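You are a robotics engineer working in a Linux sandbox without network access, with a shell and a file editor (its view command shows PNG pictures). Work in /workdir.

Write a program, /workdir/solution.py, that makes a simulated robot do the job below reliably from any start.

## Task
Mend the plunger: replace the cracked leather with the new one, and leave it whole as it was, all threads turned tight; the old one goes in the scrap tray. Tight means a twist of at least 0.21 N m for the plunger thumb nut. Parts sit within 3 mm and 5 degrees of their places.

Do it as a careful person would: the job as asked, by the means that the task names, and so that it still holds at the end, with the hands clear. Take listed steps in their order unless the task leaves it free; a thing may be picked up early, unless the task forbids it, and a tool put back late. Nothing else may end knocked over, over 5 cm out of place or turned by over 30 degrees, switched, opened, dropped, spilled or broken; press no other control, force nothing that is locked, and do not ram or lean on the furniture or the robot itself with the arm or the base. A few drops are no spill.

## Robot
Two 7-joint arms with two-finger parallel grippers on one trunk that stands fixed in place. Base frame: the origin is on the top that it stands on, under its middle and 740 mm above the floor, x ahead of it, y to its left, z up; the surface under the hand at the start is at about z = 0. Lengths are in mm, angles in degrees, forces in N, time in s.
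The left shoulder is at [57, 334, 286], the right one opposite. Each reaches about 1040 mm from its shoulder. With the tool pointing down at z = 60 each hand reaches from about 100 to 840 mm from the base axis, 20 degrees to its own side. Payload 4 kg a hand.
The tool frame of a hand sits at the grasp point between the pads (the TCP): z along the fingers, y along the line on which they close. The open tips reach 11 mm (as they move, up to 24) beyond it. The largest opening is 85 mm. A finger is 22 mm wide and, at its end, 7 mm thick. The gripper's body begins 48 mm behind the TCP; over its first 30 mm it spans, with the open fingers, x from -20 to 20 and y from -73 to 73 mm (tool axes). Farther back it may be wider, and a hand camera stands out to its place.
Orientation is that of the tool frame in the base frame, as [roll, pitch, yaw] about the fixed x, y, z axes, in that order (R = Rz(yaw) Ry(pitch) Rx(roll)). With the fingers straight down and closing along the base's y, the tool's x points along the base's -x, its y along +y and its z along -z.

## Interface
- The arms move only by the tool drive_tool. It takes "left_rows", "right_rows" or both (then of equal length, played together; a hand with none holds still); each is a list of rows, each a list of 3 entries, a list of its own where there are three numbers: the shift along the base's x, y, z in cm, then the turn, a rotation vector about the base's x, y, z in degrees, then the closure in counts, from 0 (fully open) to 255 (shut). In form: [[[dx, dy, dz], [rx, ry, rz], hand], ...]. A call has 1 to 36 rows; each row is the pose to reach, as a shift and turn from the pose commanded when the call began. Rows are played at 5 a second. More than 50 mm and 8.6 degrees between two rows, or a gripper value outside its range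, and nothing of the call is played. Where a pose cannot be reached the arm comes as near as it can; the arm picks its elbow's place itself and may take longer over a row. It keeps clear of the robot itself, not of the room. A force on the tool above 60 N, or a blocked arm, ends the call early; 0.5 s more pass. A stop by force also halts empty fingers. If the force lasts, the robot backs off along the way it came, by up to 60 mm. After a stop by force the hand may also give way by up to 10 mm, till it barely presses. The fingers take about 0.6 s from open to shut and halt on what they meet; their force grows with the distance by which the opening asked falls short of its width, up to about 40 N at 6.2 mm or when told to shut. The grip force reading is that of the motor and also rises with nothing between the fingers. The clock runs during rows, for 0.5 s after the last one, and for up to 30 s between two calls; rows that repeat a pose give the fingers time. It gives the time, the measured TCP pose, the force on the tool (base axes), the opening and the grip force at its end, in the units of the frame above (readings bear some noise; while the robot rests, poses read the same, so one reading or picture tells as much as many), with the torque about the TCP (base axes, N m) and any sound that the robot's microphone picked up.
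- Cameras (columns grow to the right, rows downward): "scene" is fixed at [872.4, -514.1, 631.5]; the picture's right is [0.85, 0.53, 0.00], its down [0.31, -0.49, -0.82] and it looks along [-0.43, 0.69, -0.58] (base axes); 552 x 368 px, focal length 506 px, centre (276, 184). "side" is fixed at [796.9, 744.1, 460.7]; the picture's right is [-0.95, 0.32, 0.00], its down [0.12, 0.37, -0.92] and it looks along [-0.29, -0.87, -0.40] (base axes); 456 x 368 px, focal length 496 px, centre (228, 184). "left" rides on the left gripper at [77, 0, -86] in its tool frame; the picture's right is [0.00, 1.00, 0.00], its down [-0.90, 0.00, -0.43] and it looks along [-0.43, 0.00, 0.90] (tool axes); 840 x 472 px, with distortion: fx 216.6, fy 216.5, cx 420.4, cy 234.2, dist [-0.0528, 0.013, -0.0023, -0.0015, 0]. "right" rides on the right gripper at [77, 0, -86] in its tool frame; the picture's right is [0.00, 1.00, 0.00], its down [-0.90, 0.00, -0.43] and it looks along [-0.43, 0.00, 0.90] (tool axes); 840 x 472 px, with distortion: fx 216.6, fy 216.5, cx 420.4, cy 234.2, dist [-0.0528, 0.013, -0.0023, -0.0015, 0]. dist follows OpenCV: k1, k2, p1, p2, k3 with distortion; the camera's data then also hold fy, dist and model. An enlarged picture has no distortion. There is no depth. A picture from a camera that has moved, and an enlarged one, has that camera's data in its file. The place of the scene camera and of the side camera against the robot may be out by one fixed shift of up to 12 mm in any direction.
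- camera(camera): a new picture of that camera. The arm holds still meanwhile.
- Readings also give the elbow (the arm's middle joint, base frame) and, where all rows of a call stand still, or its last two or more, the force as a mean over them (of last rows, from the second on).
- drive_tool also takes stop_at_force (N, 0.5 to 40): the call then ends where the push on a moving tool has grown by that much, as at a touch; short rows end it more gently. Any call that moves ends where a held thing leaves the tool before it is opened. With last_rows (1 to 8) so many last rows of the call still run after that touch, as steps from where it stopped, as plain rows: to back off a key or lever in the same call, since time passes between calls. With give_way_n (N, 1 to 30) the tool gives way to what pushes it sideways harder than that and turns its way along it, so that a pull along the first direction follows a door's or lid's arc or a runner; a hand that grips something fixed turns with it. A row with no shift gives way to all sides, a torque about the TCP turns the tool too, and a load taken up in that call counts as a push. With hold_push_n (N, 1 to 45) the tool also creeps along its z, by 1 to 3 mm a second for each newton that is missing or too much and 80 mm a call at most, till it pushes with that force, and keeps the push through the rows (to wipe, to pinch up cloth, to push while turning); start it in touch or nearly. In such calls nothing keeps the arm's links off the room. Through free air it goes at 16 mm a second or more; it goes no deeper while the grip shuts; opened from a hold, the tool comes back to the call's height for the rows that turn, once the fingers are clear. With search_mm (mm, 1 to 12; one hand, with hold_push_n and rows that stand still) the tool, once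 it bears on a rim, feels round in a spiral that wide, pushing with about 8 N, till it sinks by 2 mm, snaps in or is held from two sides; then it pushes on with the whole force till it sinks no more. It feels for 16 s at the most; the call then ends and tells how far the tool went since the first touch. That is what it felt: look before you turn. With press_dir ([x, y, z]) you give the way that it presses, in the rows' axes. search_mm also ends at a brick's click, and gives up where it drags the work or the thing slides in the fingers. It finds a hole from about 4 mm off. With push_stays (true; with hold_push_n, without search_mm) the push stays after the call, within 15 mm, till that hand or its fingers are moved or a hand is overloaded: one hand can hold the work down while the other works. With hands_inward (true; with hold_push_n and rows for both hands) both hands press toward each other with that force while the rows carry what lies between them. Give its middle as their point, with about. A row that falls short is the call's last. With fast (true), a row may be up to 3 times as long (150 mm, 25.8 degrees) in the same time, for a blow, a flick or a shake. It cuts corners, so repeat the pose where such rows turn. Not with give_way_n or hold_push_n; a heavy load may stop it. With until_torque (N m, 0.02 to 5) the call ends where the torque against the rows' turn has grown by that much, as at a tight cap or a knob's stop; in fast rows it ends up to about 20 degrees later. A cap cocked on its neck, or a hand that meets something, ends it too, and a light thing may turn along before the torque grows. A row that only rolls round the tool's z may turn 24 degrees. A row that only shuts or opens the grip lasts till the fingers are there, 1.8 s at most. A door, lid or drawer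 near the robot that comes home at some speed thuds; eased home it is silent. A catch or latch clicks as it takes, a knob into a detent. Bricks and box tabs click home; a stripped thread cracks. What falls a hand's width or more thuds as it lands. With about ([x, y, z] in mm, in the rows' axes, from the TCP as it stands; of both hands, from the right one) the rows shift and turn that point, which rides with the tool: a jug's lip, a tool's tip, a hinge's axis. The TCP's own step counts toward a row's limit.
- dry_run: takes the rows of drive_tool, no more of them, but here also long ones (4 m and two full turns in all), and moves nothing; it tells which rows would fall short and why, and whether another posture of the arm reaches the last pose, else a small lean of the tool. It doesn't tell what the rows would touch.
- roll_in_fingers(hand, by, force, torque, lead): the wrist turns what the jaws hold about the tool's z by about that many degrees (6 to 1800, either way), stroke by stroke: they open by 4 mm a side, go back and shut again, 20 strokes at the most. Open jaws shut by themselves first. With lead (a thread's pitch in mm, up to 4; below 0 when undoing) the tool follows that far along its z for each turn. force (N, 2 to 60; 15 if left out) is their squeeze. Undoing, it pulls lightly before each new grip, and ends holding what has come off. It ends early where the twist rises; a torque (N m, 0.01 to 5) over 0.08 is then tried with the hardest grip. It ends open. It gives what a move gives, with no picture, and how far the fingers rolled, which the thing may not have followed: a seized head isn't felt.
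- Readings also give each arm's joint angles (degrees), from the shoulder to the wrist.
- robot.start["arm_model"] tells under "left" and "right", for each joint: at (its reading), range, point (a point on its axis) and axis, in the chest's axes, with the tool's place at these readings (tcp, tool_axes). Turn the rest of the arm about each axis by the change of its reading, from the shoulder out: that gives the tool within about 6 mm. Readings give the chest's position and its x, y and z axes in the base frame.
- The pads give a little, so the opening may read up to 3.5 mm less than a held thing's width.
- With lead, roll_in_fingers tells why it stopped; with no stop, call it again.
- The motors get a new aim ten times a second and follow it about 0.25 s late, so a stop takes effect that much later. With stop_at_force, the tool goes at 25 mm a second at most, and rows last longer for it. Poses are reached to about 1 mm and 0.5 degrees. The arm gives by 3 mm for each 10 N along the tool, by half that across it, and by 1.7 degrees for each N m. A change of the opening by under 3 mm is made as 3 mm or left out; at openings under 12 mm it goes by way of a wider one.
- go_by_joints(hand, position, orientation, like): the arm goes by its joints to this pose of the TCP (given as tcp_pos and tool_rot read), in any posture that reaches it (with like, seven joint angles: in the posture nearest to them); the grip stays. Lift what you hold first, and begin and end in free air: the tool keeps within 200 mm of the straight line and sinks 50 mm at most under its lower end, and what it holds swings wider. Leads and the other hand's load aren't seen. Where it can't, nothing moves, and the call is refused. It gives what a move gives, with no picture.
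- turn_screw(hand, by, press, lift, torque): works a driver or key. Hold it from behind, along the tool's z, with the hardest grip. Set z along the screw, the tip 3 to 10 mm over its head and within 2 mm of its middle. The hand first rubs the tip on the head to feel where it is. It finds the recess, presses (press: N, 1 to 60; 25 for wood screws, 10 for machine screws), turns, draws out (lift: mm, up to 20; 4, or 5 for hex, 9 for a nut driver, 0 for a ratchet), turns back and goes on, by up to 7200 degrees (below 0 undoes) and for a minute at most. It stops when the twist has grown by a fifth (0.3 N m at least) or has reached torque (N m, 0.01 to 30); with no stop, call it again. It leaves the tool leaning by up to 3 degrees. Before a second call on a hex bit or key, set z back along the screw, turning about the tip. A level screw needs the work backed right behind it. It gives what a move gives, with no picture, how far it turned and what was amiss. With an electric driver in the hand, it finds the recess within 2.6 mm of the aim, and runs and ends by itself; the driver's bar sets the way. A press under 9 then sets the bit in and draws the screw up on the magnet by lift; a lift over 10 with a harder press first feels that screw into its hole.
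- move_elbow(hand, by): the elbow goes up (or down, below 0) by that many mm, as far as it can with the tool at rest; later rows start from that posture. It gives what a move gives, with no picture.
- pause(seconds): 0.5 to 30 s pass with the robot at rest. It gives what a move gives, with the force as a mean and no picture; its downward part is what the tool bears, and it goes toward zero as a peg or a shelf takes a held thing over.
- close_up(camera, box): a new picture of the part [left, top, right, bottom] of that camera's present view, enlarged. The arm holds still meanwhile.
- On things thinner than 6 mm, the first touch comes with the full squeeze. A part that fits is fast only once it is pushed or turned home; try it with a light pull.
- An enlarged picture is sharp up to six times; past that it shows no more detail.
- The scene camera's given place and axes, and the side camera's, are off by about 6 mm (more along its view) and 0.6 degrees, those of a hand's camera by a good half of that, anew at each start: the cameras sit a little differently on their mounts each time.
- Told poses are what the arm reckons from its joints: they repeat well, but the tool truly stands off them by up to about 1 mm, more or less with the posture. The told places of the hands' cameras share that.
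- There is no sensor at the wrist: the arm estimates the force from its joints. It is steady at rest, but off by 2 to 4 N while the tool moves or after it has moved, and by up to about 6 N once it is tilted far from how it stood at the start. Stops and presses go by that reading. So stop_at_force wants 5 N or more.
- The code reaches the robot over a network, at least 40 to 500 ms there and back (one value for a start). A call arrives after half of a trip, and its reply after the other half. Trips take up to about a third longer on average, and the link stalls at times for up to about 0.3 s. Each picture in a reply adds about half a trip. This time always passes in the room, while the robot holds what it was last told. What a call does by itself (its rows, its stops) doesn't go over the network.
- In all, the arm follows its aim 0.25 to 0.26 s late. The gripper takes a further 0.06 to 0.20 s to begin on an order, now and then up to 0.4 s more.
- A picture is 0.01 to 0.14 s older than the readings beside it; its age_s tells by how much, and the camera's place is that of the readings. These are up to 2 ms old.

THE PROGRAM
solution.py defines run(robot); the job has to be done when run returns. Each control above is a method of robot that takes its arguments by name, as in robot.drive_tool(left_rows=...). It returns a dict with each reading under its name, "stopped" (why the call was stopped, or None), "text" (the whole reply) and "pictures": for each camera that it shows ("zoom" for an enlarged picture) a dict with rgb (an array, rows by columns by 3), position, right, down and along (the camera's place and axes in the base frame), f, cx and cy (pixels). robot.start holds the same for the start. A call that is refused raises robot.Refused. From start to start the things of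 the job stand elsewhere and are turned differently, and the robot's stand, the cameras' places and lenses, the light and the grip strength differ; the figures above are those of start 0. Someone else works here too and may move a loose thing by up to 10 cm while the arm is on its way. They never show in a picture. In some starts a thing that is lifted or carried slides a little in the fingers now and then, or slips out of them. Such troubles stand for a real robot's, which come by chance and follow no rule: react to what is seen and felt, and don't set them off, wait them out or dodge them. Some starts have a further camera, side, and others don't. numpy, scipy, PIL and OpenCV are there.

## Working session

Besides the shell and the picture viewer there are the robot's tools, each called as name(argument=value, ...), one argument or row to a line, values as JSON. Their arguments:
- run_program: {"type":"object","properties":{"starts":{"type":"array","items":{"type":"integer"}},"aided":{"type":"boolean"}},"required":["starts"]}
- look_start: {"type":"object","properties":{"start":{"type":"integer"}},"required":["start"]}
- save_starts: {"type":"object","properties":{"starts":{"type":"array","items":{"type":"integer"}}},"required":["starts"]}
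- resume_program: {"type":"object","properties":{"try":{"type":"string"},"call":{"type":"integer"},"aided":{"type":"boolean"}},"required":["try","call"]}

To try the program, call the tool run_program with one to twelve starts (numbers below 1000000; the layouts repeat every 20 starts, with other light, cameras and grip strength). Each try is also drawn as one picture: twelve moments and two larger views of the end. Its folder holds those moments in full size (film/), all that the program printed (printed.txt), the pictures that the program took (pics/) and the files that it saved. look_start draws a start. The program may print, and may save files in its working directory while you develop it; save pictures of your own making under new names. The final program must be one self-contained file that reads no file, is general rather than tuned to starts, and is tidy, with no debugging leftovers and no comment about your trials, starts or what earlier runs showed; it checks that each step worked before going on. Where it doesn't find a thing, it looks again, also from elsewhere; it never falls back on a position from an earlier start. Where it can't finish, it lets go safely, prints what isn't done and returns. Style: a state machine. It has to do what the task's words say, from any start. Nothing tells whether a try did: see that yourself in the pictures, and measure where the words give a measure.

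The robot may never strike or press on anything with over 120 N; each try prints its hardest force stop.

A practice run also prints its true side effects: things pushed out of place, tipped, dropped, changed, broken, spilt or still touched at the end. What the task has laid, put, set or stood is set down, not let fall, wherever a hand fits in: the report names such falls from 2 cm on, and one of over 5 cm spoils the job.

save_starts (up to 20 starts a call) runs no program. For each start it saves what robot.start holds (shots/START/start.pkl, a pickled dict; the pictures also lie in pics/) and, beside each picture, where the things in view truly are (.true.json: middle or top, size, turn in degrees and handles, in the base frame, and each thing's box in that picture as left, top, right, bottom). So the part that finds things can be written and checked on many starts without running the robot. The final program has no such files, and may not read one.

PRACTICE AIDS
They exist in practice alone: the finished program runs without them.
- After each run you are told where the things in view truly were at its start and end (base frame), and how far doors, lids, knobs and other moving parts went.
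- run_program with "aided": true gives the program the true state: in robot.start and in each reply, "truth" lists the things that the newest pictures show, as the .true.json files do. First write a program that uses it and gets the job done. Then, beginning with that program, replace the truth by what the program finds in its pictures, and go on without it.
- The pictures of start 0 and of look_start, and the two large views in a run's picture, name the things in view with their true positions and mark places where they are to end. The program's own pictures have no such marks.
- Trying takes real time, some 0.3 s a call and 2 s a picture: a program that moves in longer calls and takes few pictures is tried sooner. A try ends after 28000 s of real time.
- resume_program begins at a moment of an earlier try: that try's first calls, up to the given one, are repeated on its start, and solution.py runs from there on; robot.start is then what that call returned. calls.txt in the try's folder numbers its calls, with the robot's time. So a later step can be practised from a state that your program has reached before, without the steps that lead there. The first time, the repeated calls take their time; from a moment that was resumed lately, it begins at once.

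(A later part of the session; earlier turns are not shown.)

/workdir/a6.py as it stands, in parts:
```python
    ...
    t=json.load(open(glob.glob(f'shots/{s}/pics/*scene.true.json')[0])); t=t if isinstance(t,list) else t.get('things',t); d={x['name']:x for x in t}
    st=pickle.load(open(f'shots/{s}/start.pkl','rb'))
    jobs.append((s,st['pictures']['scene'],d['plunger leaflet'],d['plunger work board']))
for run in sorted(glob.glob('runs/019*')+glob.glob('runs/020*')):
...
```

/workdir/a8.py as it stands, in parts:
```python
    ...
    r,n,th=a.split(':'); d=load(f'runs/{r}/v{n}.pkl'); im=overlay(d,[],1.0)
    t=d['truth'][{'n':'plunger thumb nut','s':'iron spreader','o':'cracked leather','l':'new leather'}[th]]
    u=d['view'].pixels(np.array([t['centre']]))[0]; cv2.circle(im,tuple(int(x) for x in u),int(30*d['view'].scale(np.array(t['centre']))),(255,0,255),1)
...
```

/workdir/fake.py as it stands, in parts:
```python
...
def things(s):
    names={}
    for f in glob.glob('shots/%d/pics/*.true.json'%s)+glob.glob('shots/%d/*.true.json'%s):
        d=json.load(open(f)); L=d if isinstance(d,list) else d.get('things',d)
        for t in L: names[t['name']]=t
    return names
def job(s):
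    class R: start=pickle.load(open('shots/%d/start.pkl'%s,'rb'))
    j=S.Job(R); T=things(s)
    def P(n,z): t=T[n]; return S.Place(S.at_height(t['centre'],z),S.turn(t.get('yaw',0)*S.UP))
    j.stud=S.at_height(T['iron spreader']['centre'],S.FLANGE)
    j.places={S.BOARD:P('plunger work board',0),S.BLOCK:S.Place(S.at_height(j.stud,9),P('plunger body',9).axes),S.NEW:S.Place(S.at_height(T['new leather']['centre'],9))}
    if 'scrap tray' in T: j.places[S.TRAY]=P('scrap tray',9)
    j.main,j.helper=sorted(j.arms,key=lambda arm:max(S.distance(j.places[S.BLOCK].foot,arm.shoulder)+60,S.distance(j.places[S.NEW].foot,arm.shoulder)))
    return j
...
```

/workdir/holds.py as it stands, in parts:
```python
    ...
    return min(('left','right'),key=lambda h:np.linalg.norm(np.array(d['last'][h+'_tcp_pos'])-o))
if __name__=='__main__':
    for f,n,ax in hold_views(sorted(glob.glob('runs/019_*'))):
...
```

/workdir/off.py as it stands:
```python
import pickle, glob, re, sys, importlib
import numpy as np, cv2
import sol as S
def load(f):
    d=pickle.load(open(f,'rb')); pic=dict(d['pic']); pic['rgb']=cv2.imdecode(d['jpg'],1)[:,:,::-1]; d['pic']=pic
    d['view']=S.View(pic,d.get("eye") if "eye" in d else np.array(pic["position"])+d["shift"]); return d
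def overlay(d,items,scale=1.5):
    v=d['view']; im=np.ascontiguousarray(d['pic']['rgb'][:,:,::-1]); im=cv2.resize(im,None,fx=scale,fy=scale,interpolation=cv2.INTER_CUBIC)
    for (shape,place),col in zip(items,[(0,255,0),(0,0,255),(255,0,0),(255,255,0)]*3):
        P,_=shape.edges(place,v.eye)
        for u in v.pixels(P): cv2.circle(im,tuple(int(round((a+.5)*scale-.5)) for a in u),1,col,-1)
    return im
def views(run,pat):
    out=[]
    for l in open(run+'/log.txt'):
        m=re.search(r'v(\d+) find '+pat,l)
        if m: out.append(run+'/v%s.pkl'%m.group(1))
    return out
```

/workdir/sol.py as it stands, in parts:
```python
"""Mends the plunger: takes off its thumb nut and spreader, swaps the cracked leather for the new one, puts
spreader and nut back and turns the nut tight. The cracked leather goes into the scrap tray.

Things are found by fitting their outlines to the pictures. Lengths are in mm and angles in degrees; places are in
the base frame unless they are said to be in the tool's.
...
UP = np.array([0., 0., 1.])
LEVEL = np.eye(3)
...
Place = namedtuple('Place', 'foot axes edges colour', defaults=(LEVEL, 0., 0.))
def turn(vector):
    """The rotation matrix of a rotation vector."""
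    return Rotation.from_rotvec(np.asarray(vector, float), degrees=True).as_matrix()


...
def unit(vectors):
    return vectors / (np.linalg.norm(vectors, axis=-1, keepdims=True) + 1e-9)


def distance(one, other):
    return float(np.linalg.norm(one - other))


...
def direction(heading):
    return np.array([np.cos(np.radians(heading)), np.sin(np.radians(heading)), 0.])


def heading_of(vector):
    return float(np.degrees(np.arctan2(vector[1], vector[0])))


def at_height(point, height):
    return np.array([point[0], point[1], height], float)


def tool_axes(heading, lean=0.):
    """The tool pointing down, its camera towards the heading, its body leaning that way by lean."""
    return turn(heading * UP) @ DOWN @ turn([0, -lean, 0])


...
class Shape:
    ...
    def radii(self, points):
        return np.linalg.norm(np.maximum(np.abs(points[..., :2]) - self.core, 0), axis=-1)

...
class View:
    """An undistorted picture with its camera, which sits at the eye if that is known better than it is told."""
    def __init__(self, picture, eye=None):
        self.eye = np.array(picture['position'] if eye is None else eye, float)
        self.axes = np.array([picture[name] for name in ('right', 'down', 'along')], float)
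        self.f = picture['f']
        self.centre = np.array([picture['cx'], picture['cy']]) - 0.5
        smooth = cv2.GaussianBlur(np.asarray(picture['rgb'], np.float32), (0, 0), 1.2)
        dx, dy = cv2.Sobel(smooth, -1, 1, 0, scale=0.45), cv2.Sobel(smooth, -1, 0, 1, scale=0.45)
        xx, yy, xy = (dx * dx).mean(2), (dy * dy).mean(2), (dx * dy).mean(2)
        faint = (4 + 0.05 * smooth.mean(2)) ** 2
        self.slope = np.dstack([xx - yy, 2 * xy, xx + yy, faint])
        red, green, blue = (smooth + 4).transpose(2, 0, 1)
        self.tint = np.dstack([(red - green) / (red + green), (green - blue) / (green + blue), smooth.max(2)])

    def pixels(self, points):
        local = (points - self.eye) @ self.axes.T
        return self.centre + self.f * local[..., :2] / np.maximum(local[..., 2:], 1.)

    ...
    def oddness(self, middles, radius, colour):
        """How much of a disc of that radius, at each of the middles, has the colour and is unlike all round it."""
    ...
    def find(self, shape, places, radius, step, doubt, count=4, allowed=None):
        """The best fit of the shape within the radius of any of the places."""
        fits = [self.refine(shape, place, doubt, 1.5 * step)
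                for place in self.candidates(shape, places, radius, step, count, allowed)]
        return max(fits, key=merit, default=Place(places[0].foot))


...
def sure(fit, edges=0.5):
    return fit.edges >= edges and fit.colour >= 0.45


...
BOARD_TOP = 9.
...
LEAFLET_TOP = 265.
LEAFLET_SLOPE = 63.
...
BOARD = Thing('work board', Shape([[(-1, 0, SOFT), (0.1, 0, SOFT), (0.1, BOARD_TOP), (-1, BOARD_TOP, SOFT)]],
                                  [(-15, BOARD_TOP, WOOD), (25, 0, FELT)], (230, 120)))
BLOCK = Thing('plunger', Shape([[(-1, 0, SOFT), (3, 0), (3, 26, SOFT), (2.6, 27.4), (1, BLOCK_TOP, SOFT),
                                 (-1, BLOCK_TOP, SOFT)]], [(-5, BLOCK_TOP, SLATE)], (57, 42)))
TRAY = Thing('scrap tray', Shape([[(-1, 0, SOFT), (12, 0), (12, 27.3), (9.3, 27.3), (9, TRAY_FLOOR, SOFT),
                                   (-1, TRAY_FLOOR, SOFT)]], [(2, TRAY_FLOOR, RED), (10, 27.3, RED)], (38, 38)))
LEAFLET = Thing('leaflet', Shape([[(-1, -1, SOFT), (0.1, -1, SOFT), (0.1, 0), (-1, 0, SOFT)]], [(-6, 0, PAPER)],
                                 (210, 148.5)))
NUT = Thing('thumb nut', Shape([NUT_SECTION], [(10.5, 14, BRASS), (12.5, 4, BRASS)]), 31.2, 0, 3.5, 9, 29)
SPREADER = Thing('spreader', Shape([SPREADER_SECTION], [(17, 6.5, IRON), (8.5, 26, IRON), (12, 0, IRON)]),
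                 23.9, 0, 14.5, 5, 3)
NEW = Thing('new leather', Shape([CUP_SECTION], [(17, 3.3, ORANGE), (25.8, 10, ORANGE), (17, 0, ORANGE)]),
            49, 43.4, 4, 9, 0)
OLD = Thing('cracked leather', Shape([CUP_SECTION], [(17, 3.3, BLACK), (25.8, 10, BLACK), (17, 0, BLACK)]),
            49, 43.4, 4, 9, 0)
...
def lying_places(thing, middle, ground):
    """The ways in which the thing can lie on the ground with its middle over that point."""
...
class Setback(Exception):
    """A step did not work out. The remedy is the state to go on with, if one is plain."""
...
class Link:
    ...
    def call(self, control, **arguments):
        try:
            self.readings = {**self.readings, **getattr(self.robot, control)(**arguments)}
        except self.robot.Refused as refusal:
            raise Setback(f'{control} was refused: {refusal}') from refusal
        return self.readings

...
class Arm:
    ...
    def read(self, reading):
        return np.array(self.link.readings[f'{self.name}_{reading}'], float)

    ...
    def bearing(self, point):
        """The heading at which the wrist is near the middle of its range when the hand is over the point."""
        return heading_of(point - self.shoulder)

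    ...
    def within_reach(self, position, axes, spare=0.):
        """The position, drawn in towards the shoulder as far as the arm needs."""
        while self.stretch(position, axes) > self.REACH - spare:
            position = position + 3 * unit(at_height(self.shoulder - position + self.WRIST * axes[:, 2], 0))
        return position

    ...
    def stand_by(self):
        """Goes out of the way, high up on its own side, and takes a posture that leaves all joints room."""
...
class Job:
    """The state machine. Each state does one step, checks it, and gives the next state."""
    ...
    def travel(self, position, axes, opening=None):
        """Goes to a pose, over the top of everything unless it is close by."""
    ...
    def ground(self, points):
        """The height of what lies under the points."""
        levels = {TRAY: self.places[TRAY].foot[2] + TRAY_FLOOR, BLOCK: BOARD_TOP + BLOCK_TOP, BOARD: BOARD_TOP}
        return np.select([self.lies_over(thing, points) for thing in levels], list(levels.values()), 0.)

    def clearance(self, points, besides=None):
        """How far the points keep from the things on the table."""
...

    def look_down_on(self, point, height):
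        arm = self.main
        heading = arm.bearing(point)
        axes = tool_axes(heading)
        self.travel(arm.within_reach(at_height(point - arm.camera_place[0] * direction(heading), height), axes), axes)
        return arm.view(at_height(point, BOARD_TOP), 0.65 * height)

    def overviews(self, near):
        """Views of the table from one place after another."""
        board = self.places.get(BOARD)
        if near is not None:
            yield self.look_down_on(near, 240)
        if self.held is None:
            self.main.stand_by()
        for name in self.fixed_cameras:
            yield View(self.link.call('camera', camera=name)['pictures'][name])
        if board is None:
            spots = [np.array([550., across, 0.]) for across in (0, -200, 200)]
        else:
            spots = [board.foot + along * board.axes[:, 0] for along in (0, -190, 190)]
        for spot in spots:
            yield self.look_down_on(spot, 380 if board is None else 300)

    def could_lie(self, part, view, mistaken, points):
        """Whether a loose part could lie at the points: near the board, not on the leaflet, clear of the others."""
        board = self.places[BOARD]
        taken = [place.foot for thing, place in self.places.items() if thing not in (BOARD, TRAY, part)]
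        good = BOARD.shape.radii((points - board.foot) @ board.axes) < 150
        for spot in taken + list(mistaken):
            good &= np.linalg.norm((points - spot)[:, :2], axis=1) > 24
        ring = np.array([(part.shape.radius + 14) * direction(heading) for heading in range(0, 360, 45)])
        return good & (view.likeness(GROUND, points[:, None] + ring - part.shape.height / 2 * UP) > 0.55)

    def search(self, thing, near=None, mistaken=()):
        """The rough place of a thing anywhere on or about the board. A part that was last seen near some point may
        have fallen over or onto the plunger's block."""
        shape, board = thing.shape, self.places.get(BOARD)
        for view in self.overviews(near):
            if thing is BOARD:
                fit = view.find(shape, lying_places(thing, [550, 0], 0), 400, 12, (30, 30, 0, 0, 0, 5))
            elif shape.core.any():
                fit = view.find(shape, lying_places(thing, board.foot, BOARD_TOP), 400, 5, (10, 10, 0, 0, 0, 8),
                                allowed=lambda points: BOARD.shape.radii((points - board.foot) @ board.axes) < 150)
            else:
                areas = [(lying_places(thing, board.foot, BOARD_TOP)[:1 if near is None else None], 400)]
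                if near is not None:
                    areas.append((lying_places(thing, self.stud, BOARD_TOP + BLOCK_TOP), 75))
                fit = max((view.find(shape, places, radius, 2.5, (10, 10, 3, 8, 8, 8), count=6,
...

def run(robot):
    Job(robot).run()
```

```bash
cd /workdir; cp sol.py tmp/sol_021a.py; python3 - <<'E'
s=open('sol.py').read()
i=s.index('    def overviews(self, near):'); j=s.index('def run(robot):')
new='''    def overviews(self, near):
        """Views of the table from one place after another; with a point to look near, the hand's come first."""
        board = self.places.get(BOARD)
        if board is None:
            spots = [np.array([550., across, 380.]) for across in (0, -200, 200)]
        else:
            spots = [board.foot + board.axes @ [along, 0, 300] for along in (0, -190, 190)]
        cameras = list(self.fixed_cameras)
        for source in cameras + spots if near is None else [at_height(near, 240)] + spots + cameras:
            if isinstance(source, str):
                if self.held is None:
                    self.main.stand_by()
                yield View(self.link.call('camera', camera=source)['pictures'][source])
            else:
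                yield self.look_down_on(source)

    def find_standing(self, thing, view):
        """The place of the board, or of a large thing on or beside it."""
        if thing is BOARD:
            return view.find(thing.shape, lying_places(thing, [550, 0], 0), 400, 12, (30, 30, 0, 0, 0, 5))
        board = self.places[BOARD]
        if thing is not LEAFLET:
            return view.find(thing.shape, lying_places(thing, board.foot, BOARD_TOP), 400, 5, (10, 10, 0, 0, 0, 8),
                             allowed=lambda points: BOARD.shape.radii((points - board.foot) @ board.axes) < 150)
        fits = []
        for heading in heading_of(board.axes[:, 0]) + np.array([0, 180]):
            middle = at_height(board.foot + 250 * direction(heading + 90), LEAFLET_TOP / 2)
            places = [Place(middle, turn((heading + swing) * UP) @ turn([LEAFLET_SLOPE, 0, 0]))
                      for swing in range(-20, 21, 4)]
            fits.append(view.find(thing.shape, places, 170, 10, (30, 30, 3, 0, 0, 5)))
        return max(fits, key=merit)

    def find_loose(self, part, view, mistaken):
        """The place of a loose part, however it lies: where its colour stands out most, away from what is known."""
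        board = self.places[BOARD]
        ticks = [np.arange(-size, size, 4.) for size in BOARD.shape.core + 200]
        feet = board.foot + np.stack(np.meshgrid(*ticks, [0.]), -1).reshape(-1, 3) @ board.axes.T
        feet[:, 2] = self.ground(feet)
        middles = feet + 12 * UP
        odd = view.oddness(middles, part.shape.radius, part.shape.swatches[0][2])
        for index in np.argsort(-odd)[:2000]:
            sight = middles[index] + np.outer(np.arange(0, 300, 6), unit(view.eye - middles[index]))
            if self.clearance(sight, part).min() > 4 and all(distance(feet[index], spot) > 24 for spot in mistaken):
                return Place(feet[index], LEVEL, odd[index], 1.)
        return Place(board.foot)

    def search(self, thing, near=None, mistaken=()):
        """The rough place of a thing anywhere on or about the board, but not at the spots that were mistaken."""
        for view in self.overviews(near):
            fit = self.find_loose(thing, view, mistaken) if thing.width else self.find_standing(thing, view)
            if sure(fit, thing.least):
                return fit._replace(edges=0.)
        raise Setback(f'the {thing.name} is nowhere to be seen')


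'''
s=s[:i]+new+s[j:]
s=s.replace('''    def look_down_on(self, point, height):
        arm = self.main
        heading = arm.bearing(point)
        axes = tool_axes(heading)
        self.travel(arm.within_reach(at_height(point - arm.camera_place[0] * direction(heading), height), axes), axes)
        return arm.view(at_height(point, BOARD_TOP), 0.65 * height)
''','''    def look_down_on(self, spot):
        """A wide view of the table under the spot, with the TCP at the spot's height."""
        arm = self.main
        heading = arm.bearing(spot)
        axes = tool_axes(heading)
        self.travel(arm.within_reach(spot - arm.camera_place[0] * direction(heading), axes), axes)
        return arm.view(at_height(spot, BOARD_TOP), 0.65 * spot[2])
''')
open('sol.py','w').write(s)
E
cat > b1.py <<'E'
from off import *
from sol import *
import json, time
from multiprocessing import Pool
import fake
np.set_printoptions(precision=2, suppress=True, linewidth=200)
TN={NUT:'plunger thumb nut',SPREADER:'iron spreader',NEW:'new leather',OLD:'cracked leather'}
def build(T, skip):
    j=Job.__new__(Job); j.places={}
    def P(n,z): t=T[n]; return Place(at_height(t['centre'],z),turn(t.get('yaw',0)*UP))
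    j.places[BOARD]=P('plunger work board',0)
    b=P('plunger body',9); 
    j.places[BLOCK]=b._replace(foot=b.foot-6.5*b.axes[:,0])
    j.places[TRAY]=P('scrap tray',9)
    if 'plunger leaflet' in T:
        l=T['plunger leaflet']; n=direction(l['yaw']+90); n=n*np.sign((j.places[BOARD].foot-l['centre'])@n)
        h=heading_of(-n)-90
        j.places[LEAFLET]=Place(at_height(np.array(l['centre'])+29.5*n,132.5),turn(h*UP)@turn([63,0,0]))
    for p,n in TN.items():
        if p is not skip and n in T and distance(np.array(T[n]['centre'][:2]),j.places[BLOCK].foot[:2])>15:
            j.places[p]=Place(np.array(T[n]['centre'])-p.shape.height/2*UP)
    return j
def one(a):
    name,pic,eye,T=a
    v=View(pic,eye); out=[]
    for p,n in TN.items():
        if n not in T: continue
        j=build(T,p); c=np.array(T[n]['centre'])
        loose=distance(c[:2],j.places[BLOCK].foot[:2])>15
        u=v.pixels(c); inside=np.all(u>10) and np.all(u<np.array(pic['rgb'].shape[1::-1])-10)
        t=time.time(); f=j.find_loose(p,v,[])
        err=distance(f.foot[:2],c[:2])
        g=j.find_loose(p,v,[at_height(c,f.foot[2]),f.foot]) if err<20 else f
        if loose and inside: out.append('%s tilt %3d %s %.2f err %3.0f next %.2f'%(p.name[:5],T[n].get('tilt',0),'OK ' if err<20 else 'BAD',f.edges,err,g.edges))
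        else: out.append('%s - false %.2f'%(p.name[:5],f.edges))
    return name+' | '+' | '.join(out)
if __name__=='__main__':
    jobs=[]
    if sys.argv[1]=='shots':
        for s in range(20):
            st=pickle.load(open(f'shots/{s}/start.pkl','rb')); T=fake.things(s)
            for cam in ('scene','side'):
                if cam in st['pictures']: jobs.append(('%2d %-5s'%(s,cam),st['pictures'][cam],None,T))
    else:
        for run in sorted(glob.glob('runs/%s*'%sys.argv[1])):
            seen=[]
            for f in sorted(glob.glob(run+'/v*.pkl')):
                d=pickle.load(open(f,'rb'))
                if d['pic']['position'][2]>290 and d['state']!='survey':
                    key=(np.round(np.array(d['pic']['position'])/20).tolist(),[d['truth'][n]['centre'] for n in TN.values()])
                    if key in seen: continue
                    seen.append(key); d=load(f); jobs.append((f[5:-4].replace('_start',' ')+' z%d'%d['pic']['position'][2],d['pic'],d['view'].eye,d['truth']))
    with Pool(2) as p:
        for o in p.imap(one,jobs): print(o)
E
time python3 b1.py shots
```

```text
 0 scene | thumb - false 0.81 | sprea - false 0.77 | new l tilt   0 BAD 0.83 err 663 next 0.83 | crack - false 0.75
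 0 side  | thumb - false 1.00 | sprea - false 0.60 | new l tilt   0 BAD 0.98 err  27 next 0.98 | crack - false 0.55
 1 scene | thumb - false 0.81 | sprea - false 0.60 | new l tilt  13 OK  1.00 err  20 next 0.72 | crack - false 0.61
 1 side  | thumb - false 0.91 | sprea - false 0.58 | new l tilt  13 OK  0.90 err   3 next 0.69 | crack - false 0.59
 2 scene | thumb - false 0.68 | sprea - false 0.56 | new l tilt   0 OK  0.82 err   8 next 0.74 | crack - false 0.62
 2 side  | thumb - false 0.97 | sprea - false 0.83 | new l tilt   0 BAD 1.00 err 429 next 1.00 | crack - false 0.56
 3 scene | thumb - false 0.64 | sprea - false 0.68 | new l tilt   0 OK  0.76 err  20 next 0.71 | crack - false 0.63
 3 side  | thumb - false 0.98 | sprea - false 0.63 | new l tilt   0 BAD 1.00 err 294 next 1.00 | crack - false 0.57
 4 scene | thumb - false 0.89 | sprea - false 0.49 | new l tilt   0 BAD 0.94 err  23 next 0.94 | crack - false 0.93
 4 side  | thumb - false 0.91 | sprea - false 0.68 | new l tilt   0 BAD 1.00 err  27 next 1.00 | crack - false 0.53
 5 scene | thumb - false 0.64 | sprea - false 0.66 | new l tilt   0 OK  0.89 err  13 next 0.67 | crack - false 0.51
 5 side  | thumb - false 1.00 | sprea - false 0.47 | new l tilt   0 BAD 1.00 err  28 next 1.00 | crack - false 0.56
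 6 scene | thumb - false 0.65 | sprea - false 0.52 | new l tilt  17 OK  1.00 err   8 next 0.72 | crack - false 0.42
 6 side  | thumb - false 0.91 | sprea - false 0.46 | new l tilt  17 OK  0.98 err   7 next 0.69 | crack - false 0.48
 7 scene | thumb - false 0.59 | sprea - false 0.46 | new l tilt   0 OK  0.80 err  19 next 0.67 | crack - false 0.45
 7 side  | thumb - false 0.93 | sprea - false 0.62 | new l tilt   0 BAD 1.00 err  24 next 1.00 | crack - false 0.45
 8 scene | thumb - false 0.91 | sprea - false 0.50 | new l tilt   0 OK  0.87 err  17 next 0.64 | crack - false 0.63
 8 side  | thumb - false 0.76 | sprea - false 0.55 | new l tilt   0 OK  0.88 err   0 next 0.76 | crack - false 0.59
 9 scene | thumb - false 0.97 | sprea - false 0.43 | new l tilt  21 BAD 0.91 err 254 next 0.91 | crack - false 0.48
 9 side  | thumb - false 1.00 | sprea - false 0.61 | new l tilt  21 BAD 0.98 err 279 next 0.98 | crack - false 0.53
10 scene | thumb - false 0.97 | sprea - false 0.67 | new l tilt   0 OK  0.88 err   7 next 0.88 | crack - false 0.74
10 side  | thumb - false 0.95 | sprea - false 0.53 | new l tilt   0 BAD 0.99 err  23 next 0.99 | crack - false 0.83
11 scene | thumb - false 0.73 | sprea - false 0.51 | new l tilt   0 BAD 0.87 err 534 next 0.87 | crack - false 0.25
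11 side  | thumb - false 0.96 | sprea - false 0.72 | new l tilt   0 BAD 1.00 err  25 next 1.00 | crack - false 0.60
12 scene | thumb - false 0.79 | sprea - false 0.46 | new l tilt   0 BAD 1.00 err  21 next 1.00 | crack - false 0.59
12 side  | thumb - false 0.85 | sprea - false 0.65 | new l tilt   0 BAD 0.99 err  24 next 0.99 | crack - false 0.42
13 scene | thumb - false 0.96 | sprea - false 0.66 | new l tilt   0 BAD 0.87 err 465 next 0.87 | crack - false 0.64
13 side  | thumb - false 0.89 | sprea - false 0.46 | new l tilt   0 OK  0.99 err   7 next 0.68 | crack - false 0.47multiprocessing.pool.RemoteTraceback: 
"""
Traceback (most recent call last):
  File "/workdir/b1.py", line 28, in one
    j=build(T,p); c=np.array(T[n]['centre'])
  File "/workdir/b1.py", line 14, in build
    j.places[TRAY]=P('scrap tray',9)
                   ~^^^^^^^^^^^^^^^^
  File "/workdir/b1.py", line 10, in P
    def P(n,z): t=T[n]; return Place(at_height(t['centre'],z),turn(t.get('yaw',0)*UP))
                  ~^^^
KeyError: 'scrap tray'
"""

The above exception was the direct cause of the following exception:

Traceback (most recent call last):
  File "/workdir/b1.py", line 54, in <module>
    for o in p.imap(one,jobs): print(o)
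             ~~~~~~^^^^^^^^^^
KeyError: 'scrap tray'

real	0m16.879s
user	0m29.217s
sys	0m3.293s
```

```bash
cd /workdir; time python3 b1.py 020 2>&1 | cut -c1-200 | head -90
```

```text
020 81/v197 z326 | thumb tilt 180 BAD 0.72 err 269 next 0.72 | sprea - false 0.49 | new l - false 0.48 | crack tilt   0 OK  0.63 err   8 next 0.31
020 81/v248 z326 | thumb tilt  90 OK  0.78 err   3 next 0.70 | sprea - false 0.37 | new l - false 0.76 | crack tilt   0 OK  0.73 err   8 next 0.32
020 81/v263 z640 | thumb tilt  90 OK  1.00 err  13 next 0.81 | sprea - false 0.62 | new l - false 0.80 | crack tilt   0 BAD 0.87 err 210 next 0.87
020 81/v360 z315 | thumb tilt  90 OK  0.87 err  10 next 0.83 | sprea - false 0.85 | new l - false 0.66 | crack tilt   0 OK  0.72 err   8 next 0.42
020 81/v379 z324 | thumb tilt  90 OK  0.78 err   3 next 0.66 | sprea - false 0.44 | new l - false 0.50 | crack tilt   0 OK  0.75 err   8 next 0.31
020 81/v394 z640 | thumb tilt  90 OK  1.00 err  13 next 0.82 | sprea - false 0.65 | new l - false 0.76 | crack tilt   0 BAD 0.84 err 210 next 0.84
020 81/v422 z315 | thumb tilt  90 OK  0.85 err  16 next 0.83 | sprea - false 0.85 | new l - false 0.67 | crack tilt   0 OK  0.71 err   8 next 0.42
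020 81/v438 z325 | thumb tilt  90 OK  0.80 err   3 next 0.62 | sprea - false 0.41 | new l - false 0.86 | crack tilt   0 OK  0.75 err   8 next 0.29
020 81/v441 z640 | thumb tilt  90 OK  1.00 err  13 next 0.80 | sprea - false 0.64 | new l - false 0.73 | crack tilt   0 BAD 0.84 err 210 next 0.84
020 81/v442 z315 | thumb tilt  90 OK  0.85 err  16 next 0.83 | sprea - false 0.85 | new l - false 0.68 | crack tilt   0 OK  0.72 err   8 next 0.42
020 82/v084 z325 | thumb tilt   0 OK  0.93 err   2 next 0.26 | sprea tilt   0 OK  0.85 err   5 next 0.38 | new l tilt   0 OK  0.73 err   5 next 0.32 | crack - false 0.21
020 82/v218 z325 | thumb tilt   0 OK  1.00 err   7 next 0.11 | sprea tilt 180 OK  0.76 err   7 next 0.35 | new l - false 0.14 | crack tilt   0 OK  0.55 err   8 next 0.39
020 83/v086 z325 | thumb tilt   0 OK  0.40 err   2 next 0.27 | sprea tilt   0 OK  0.73 err   7 next 0.40 | new l tilt   0 OK  0.66 err   9 next 0.28 | crack - false 0.36
020 83/v105 z325 | thumb tilt   0 OK  0.41 err   2 next 0.27 | sprea tilt   0 OK  0.73 err   4 next 0.40 | new l tilt   0 OK  0.66 err   9 next 0.61 | crack - false 0.34
020 85/v091 z325 | thumb tilt   0 OK  1.00 err   4 next 0.28 | sprea tilt 111 OK  0.79 err   8 next 0.39 | new l tilt   0 OK  0.65 err   4 next 0.42 | crack - false 0.14
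020 85/v094 z837 | thumb tilt   0 BAD 0.98 err 306 next 0.98 | sprea tilt 111 OK  0.86 err  17 next 0.57 | new l tilt   0 BAD 0.95 err  31 next 0.95 | crack - false 0.71
020 85/v298 z325 | thumb tilt   0 OK  1.00 err   4 next 0.21 | sprea tilt   0 OK  0.79 err   4 next 0.38 | new l - false 0.15 | crack tilt   0 OK  0.70 err  18 next 0.35
020 87/v294 z325 | thumb - false 0.79 | sprea - false 0.23 | new l - false 0.33 | crack tilt   0 OK  0.63 err  10 next 0.25
020 87/v310 z326 | thumb - false 0.56 | sprea - false 0.25 | new l - false 0.55 | crack tilt   0 OK  0.58 err  10 next 0.23
020 87/v325 z792 | thumb tilt  90 OK  0.80 err   8 next 0.71 | sprea - false 0.54 | new l - false 0.84 | crack tilt   0 OK  0.62 err   5 next 0.47
020 88/v100 z324 | thumb - false 1.00 | sprea tilt   0 OK  1.00 err   3 next 0.57 | new l tilt   0 OK  0.69 err   3 next 0.26 | crack - false 0.33
020 88/v120 z325 | thumb tilt   0 OK  1.00 err   5 next 0.39 | sprea tilt 111 OK  0.59 err   3 next 0.55 | new l tilt   0 OK  0.69 err   8 next 0.26 | crack - false 0.25
020 88/v172 z325 | thumb - false 0.25 | sprea tilt   0 OK  0.76 err   5 next 0.37 | new l tilt   0 OK  0.67 err   8 next 0.21 | crack - false 0.16
020 92/v055 z325 | thumb tilt 180 OK  0.64 err   1 next 0.39 | sprea - false 0.30 | new l - false 0.37 | crack - false 0.33
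020 92/v073 z325 | thumb tilt 180 OK  0.55 err   1 next 0.39 | sprea - false 0.36 | new l - false 0.37 | crack - false 0.32
020 92/v257 z325 | thumb tilt  90 OK  0.65 err  11 next 0.59 | sprea - false 0.42 | new l - false 0.33 | crack - false 0.44
020 92/v326 z325 | thumb tilt   0 OK  0.57 err   4 next 0.43 | sprea - false 0.39 | new l - false 0.35 | crack - false 0.42
020 92/v352 z325 | thumb - false 0.43 | sprea - false 0.33 | new l - false 0.40 | crack tilt   0 OK  0.56 err   8 next 0.31
020 92/v411 z325 | thumb - false 0.57 | sprea - false 0.44 | new l - false 0.33 | crack tilt   0 OK  0.72 err   8 next 0.35
020 92/v437 z325 | thumb - false 0.35 | sprea - false 0.31 | new l - false 0.33 | crack tilt   0 OK  0.51 err   8 next 0.22
020 92/v499 z325 | thumb - false 0.44 | sprea - false 0.31 | new l - false 0.36 | crack tilt   0 OK  0.53 err   8 next 0.23
020 92/v526 z896 | thumb - false 1.00 | sprea - false 0.50 | new l - false 0.88 | crack tilt   0 OK  0.48 err  14 next 0.47
020 92/v527 z530 | thumb - false 0.74 | sprea - false 0.69 | new l - false 0.77 | crack tilt   0 OK  0.62 err  11 next 0.49
020 92/v537 z326 | thumb tilt   0 BAD 0.77 err 1674 next 0.77 | sprea - false 0.64 | new l - false 0.71 | crack tilt   0 BAD 0.92 err 201 next 0.92
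020 92/v588 z325 | thumb tilt   0 BAD 0.78 err 1685 next 0.78 | sprea - false 0.62 | new l - false 0.70 | crack tilt   0 BAD 0.97 err 209 next 0.97
020 92/v604 z325 | thumb - false 0.22 | sprea - false 0.41 | new l - false 0.09 | crack - false 0.41
020 93/v089 z326 | thumb tilt   0 BAD 0.72 err 238 next 0.72 | sprea tilt 111 BAD 1.00 err 208 next 1.00 | new l - false 0.81 | crack - false 0.68
020 93/v104 z754 | thumb tilt   0 BAD 0.95 err 475 next 0.95 | sprea tilt 111 OK  0.67 err  10 next 0.63 | new l tilt   0 BAD 0.79 err 301 next 0.79 | crack - false 0.63
020 94/v184 z325 | thumb tilt   0 OK  0.97 err   9 next 0.31 | sprea tilt   0 OK  0.56 err   4 next 0.37 | new l tilt   0 OK  0.65 err   7 next 0.36 | crack - false 0.28
020 94/v204 z324 | thumb tilt   0 BAD 0.48 err 259 next 0.48 | sprea tilt 111 OK  0.67 err   4 next 0.32 | new l tilt   0 OK  0.68 err  10 next 0.36 | crack - false 0.32
020 96/v099 z325 | thumb tilt   0 OK  1.00 err   6 next 0.33 | sprea tilt   0 OK  1.00 err   4 next 0.34 | new l tilt   0 OK  0.72 err  10 next 0.23 | crack - false 0.35
020 96/v119 z325 | thumb tilt   0 OK  1.00 err   6 next 0.41 | sprea tilt 111 OK  0.69 err   3 next 0.30 | new l tilt   0 OK  0.74 err  13 next 0.32 | crack - false 0.23
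020 98/v087 z326 | thumb tilt   0 BAD 0.63 err 292 next 0.63 | sprea tilt   0 OK  0.56 err   6 next 0.47 | new l tilt  13 OK  0.78 err   7 next 0.74 | crack - false 0.28
020 98/v107 z325 | thumb tilt   0 BAD 0.75 err 321 next 0.75 | sprea tilt   0 OK  0.64 err   8 next 0.32 | new l - false 0.79 | crack - false 0.25
020 98/v352 z325 | thumb tilt  90 BAD 0.63 err 336 next 0.63 | sprea - false 0.35 | new l - false 0.62 | crack tilt   0 OK  0.53 err  14 next 0.23
020 98/v380 z325 | thumb tilt  90 BAD 0.79 err 328 next 0.79 | sprea - false 0.31 | new l - false 0.66 | crack tilt   0 OK  0.66 err   9 next 0.32
020 98/v389 z834 | thumb tilt  90 OK  0.96 err   8 next 0.74 | sprea - false 0.44 | new l - false 0.84 | crack tilt   0 OK  0.49 err  14 next 0.48
020 98/v468 z490 | thumb tilt  90 BAD 0.91 err 357 next 0.91 | sprea - false 0.53 | new l - false 1.00 | crack tilt   0 BAD 0.52 err  21 next 0.52
020 98/v517 z325 | thumb tilt  90 BAD 0.74 err 301 next 0.74 | sprea - false 0.34 | new l - false 0.59 | crack tilt   0 OK  0.56 err  14 next 0.34
020 98/v596 z326 | thumb tilt  90 BAD 0.72 err 331 next 0.72 | sprea - false 0.44 | new l - false 0.74 | crack tilt   0 BAD 0.68 err 205 next 0.68
020 98/v612 z326 | thumb tilt  90 BAD 0.73 err 329 next 0.73 | sprea - false 0.34 | new l - false 0.79 | crack tilt   0 OK  0.55 err  15 next 0.29
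real	0m49.062s
user	1m15.058s
sys	0m8.077s
```

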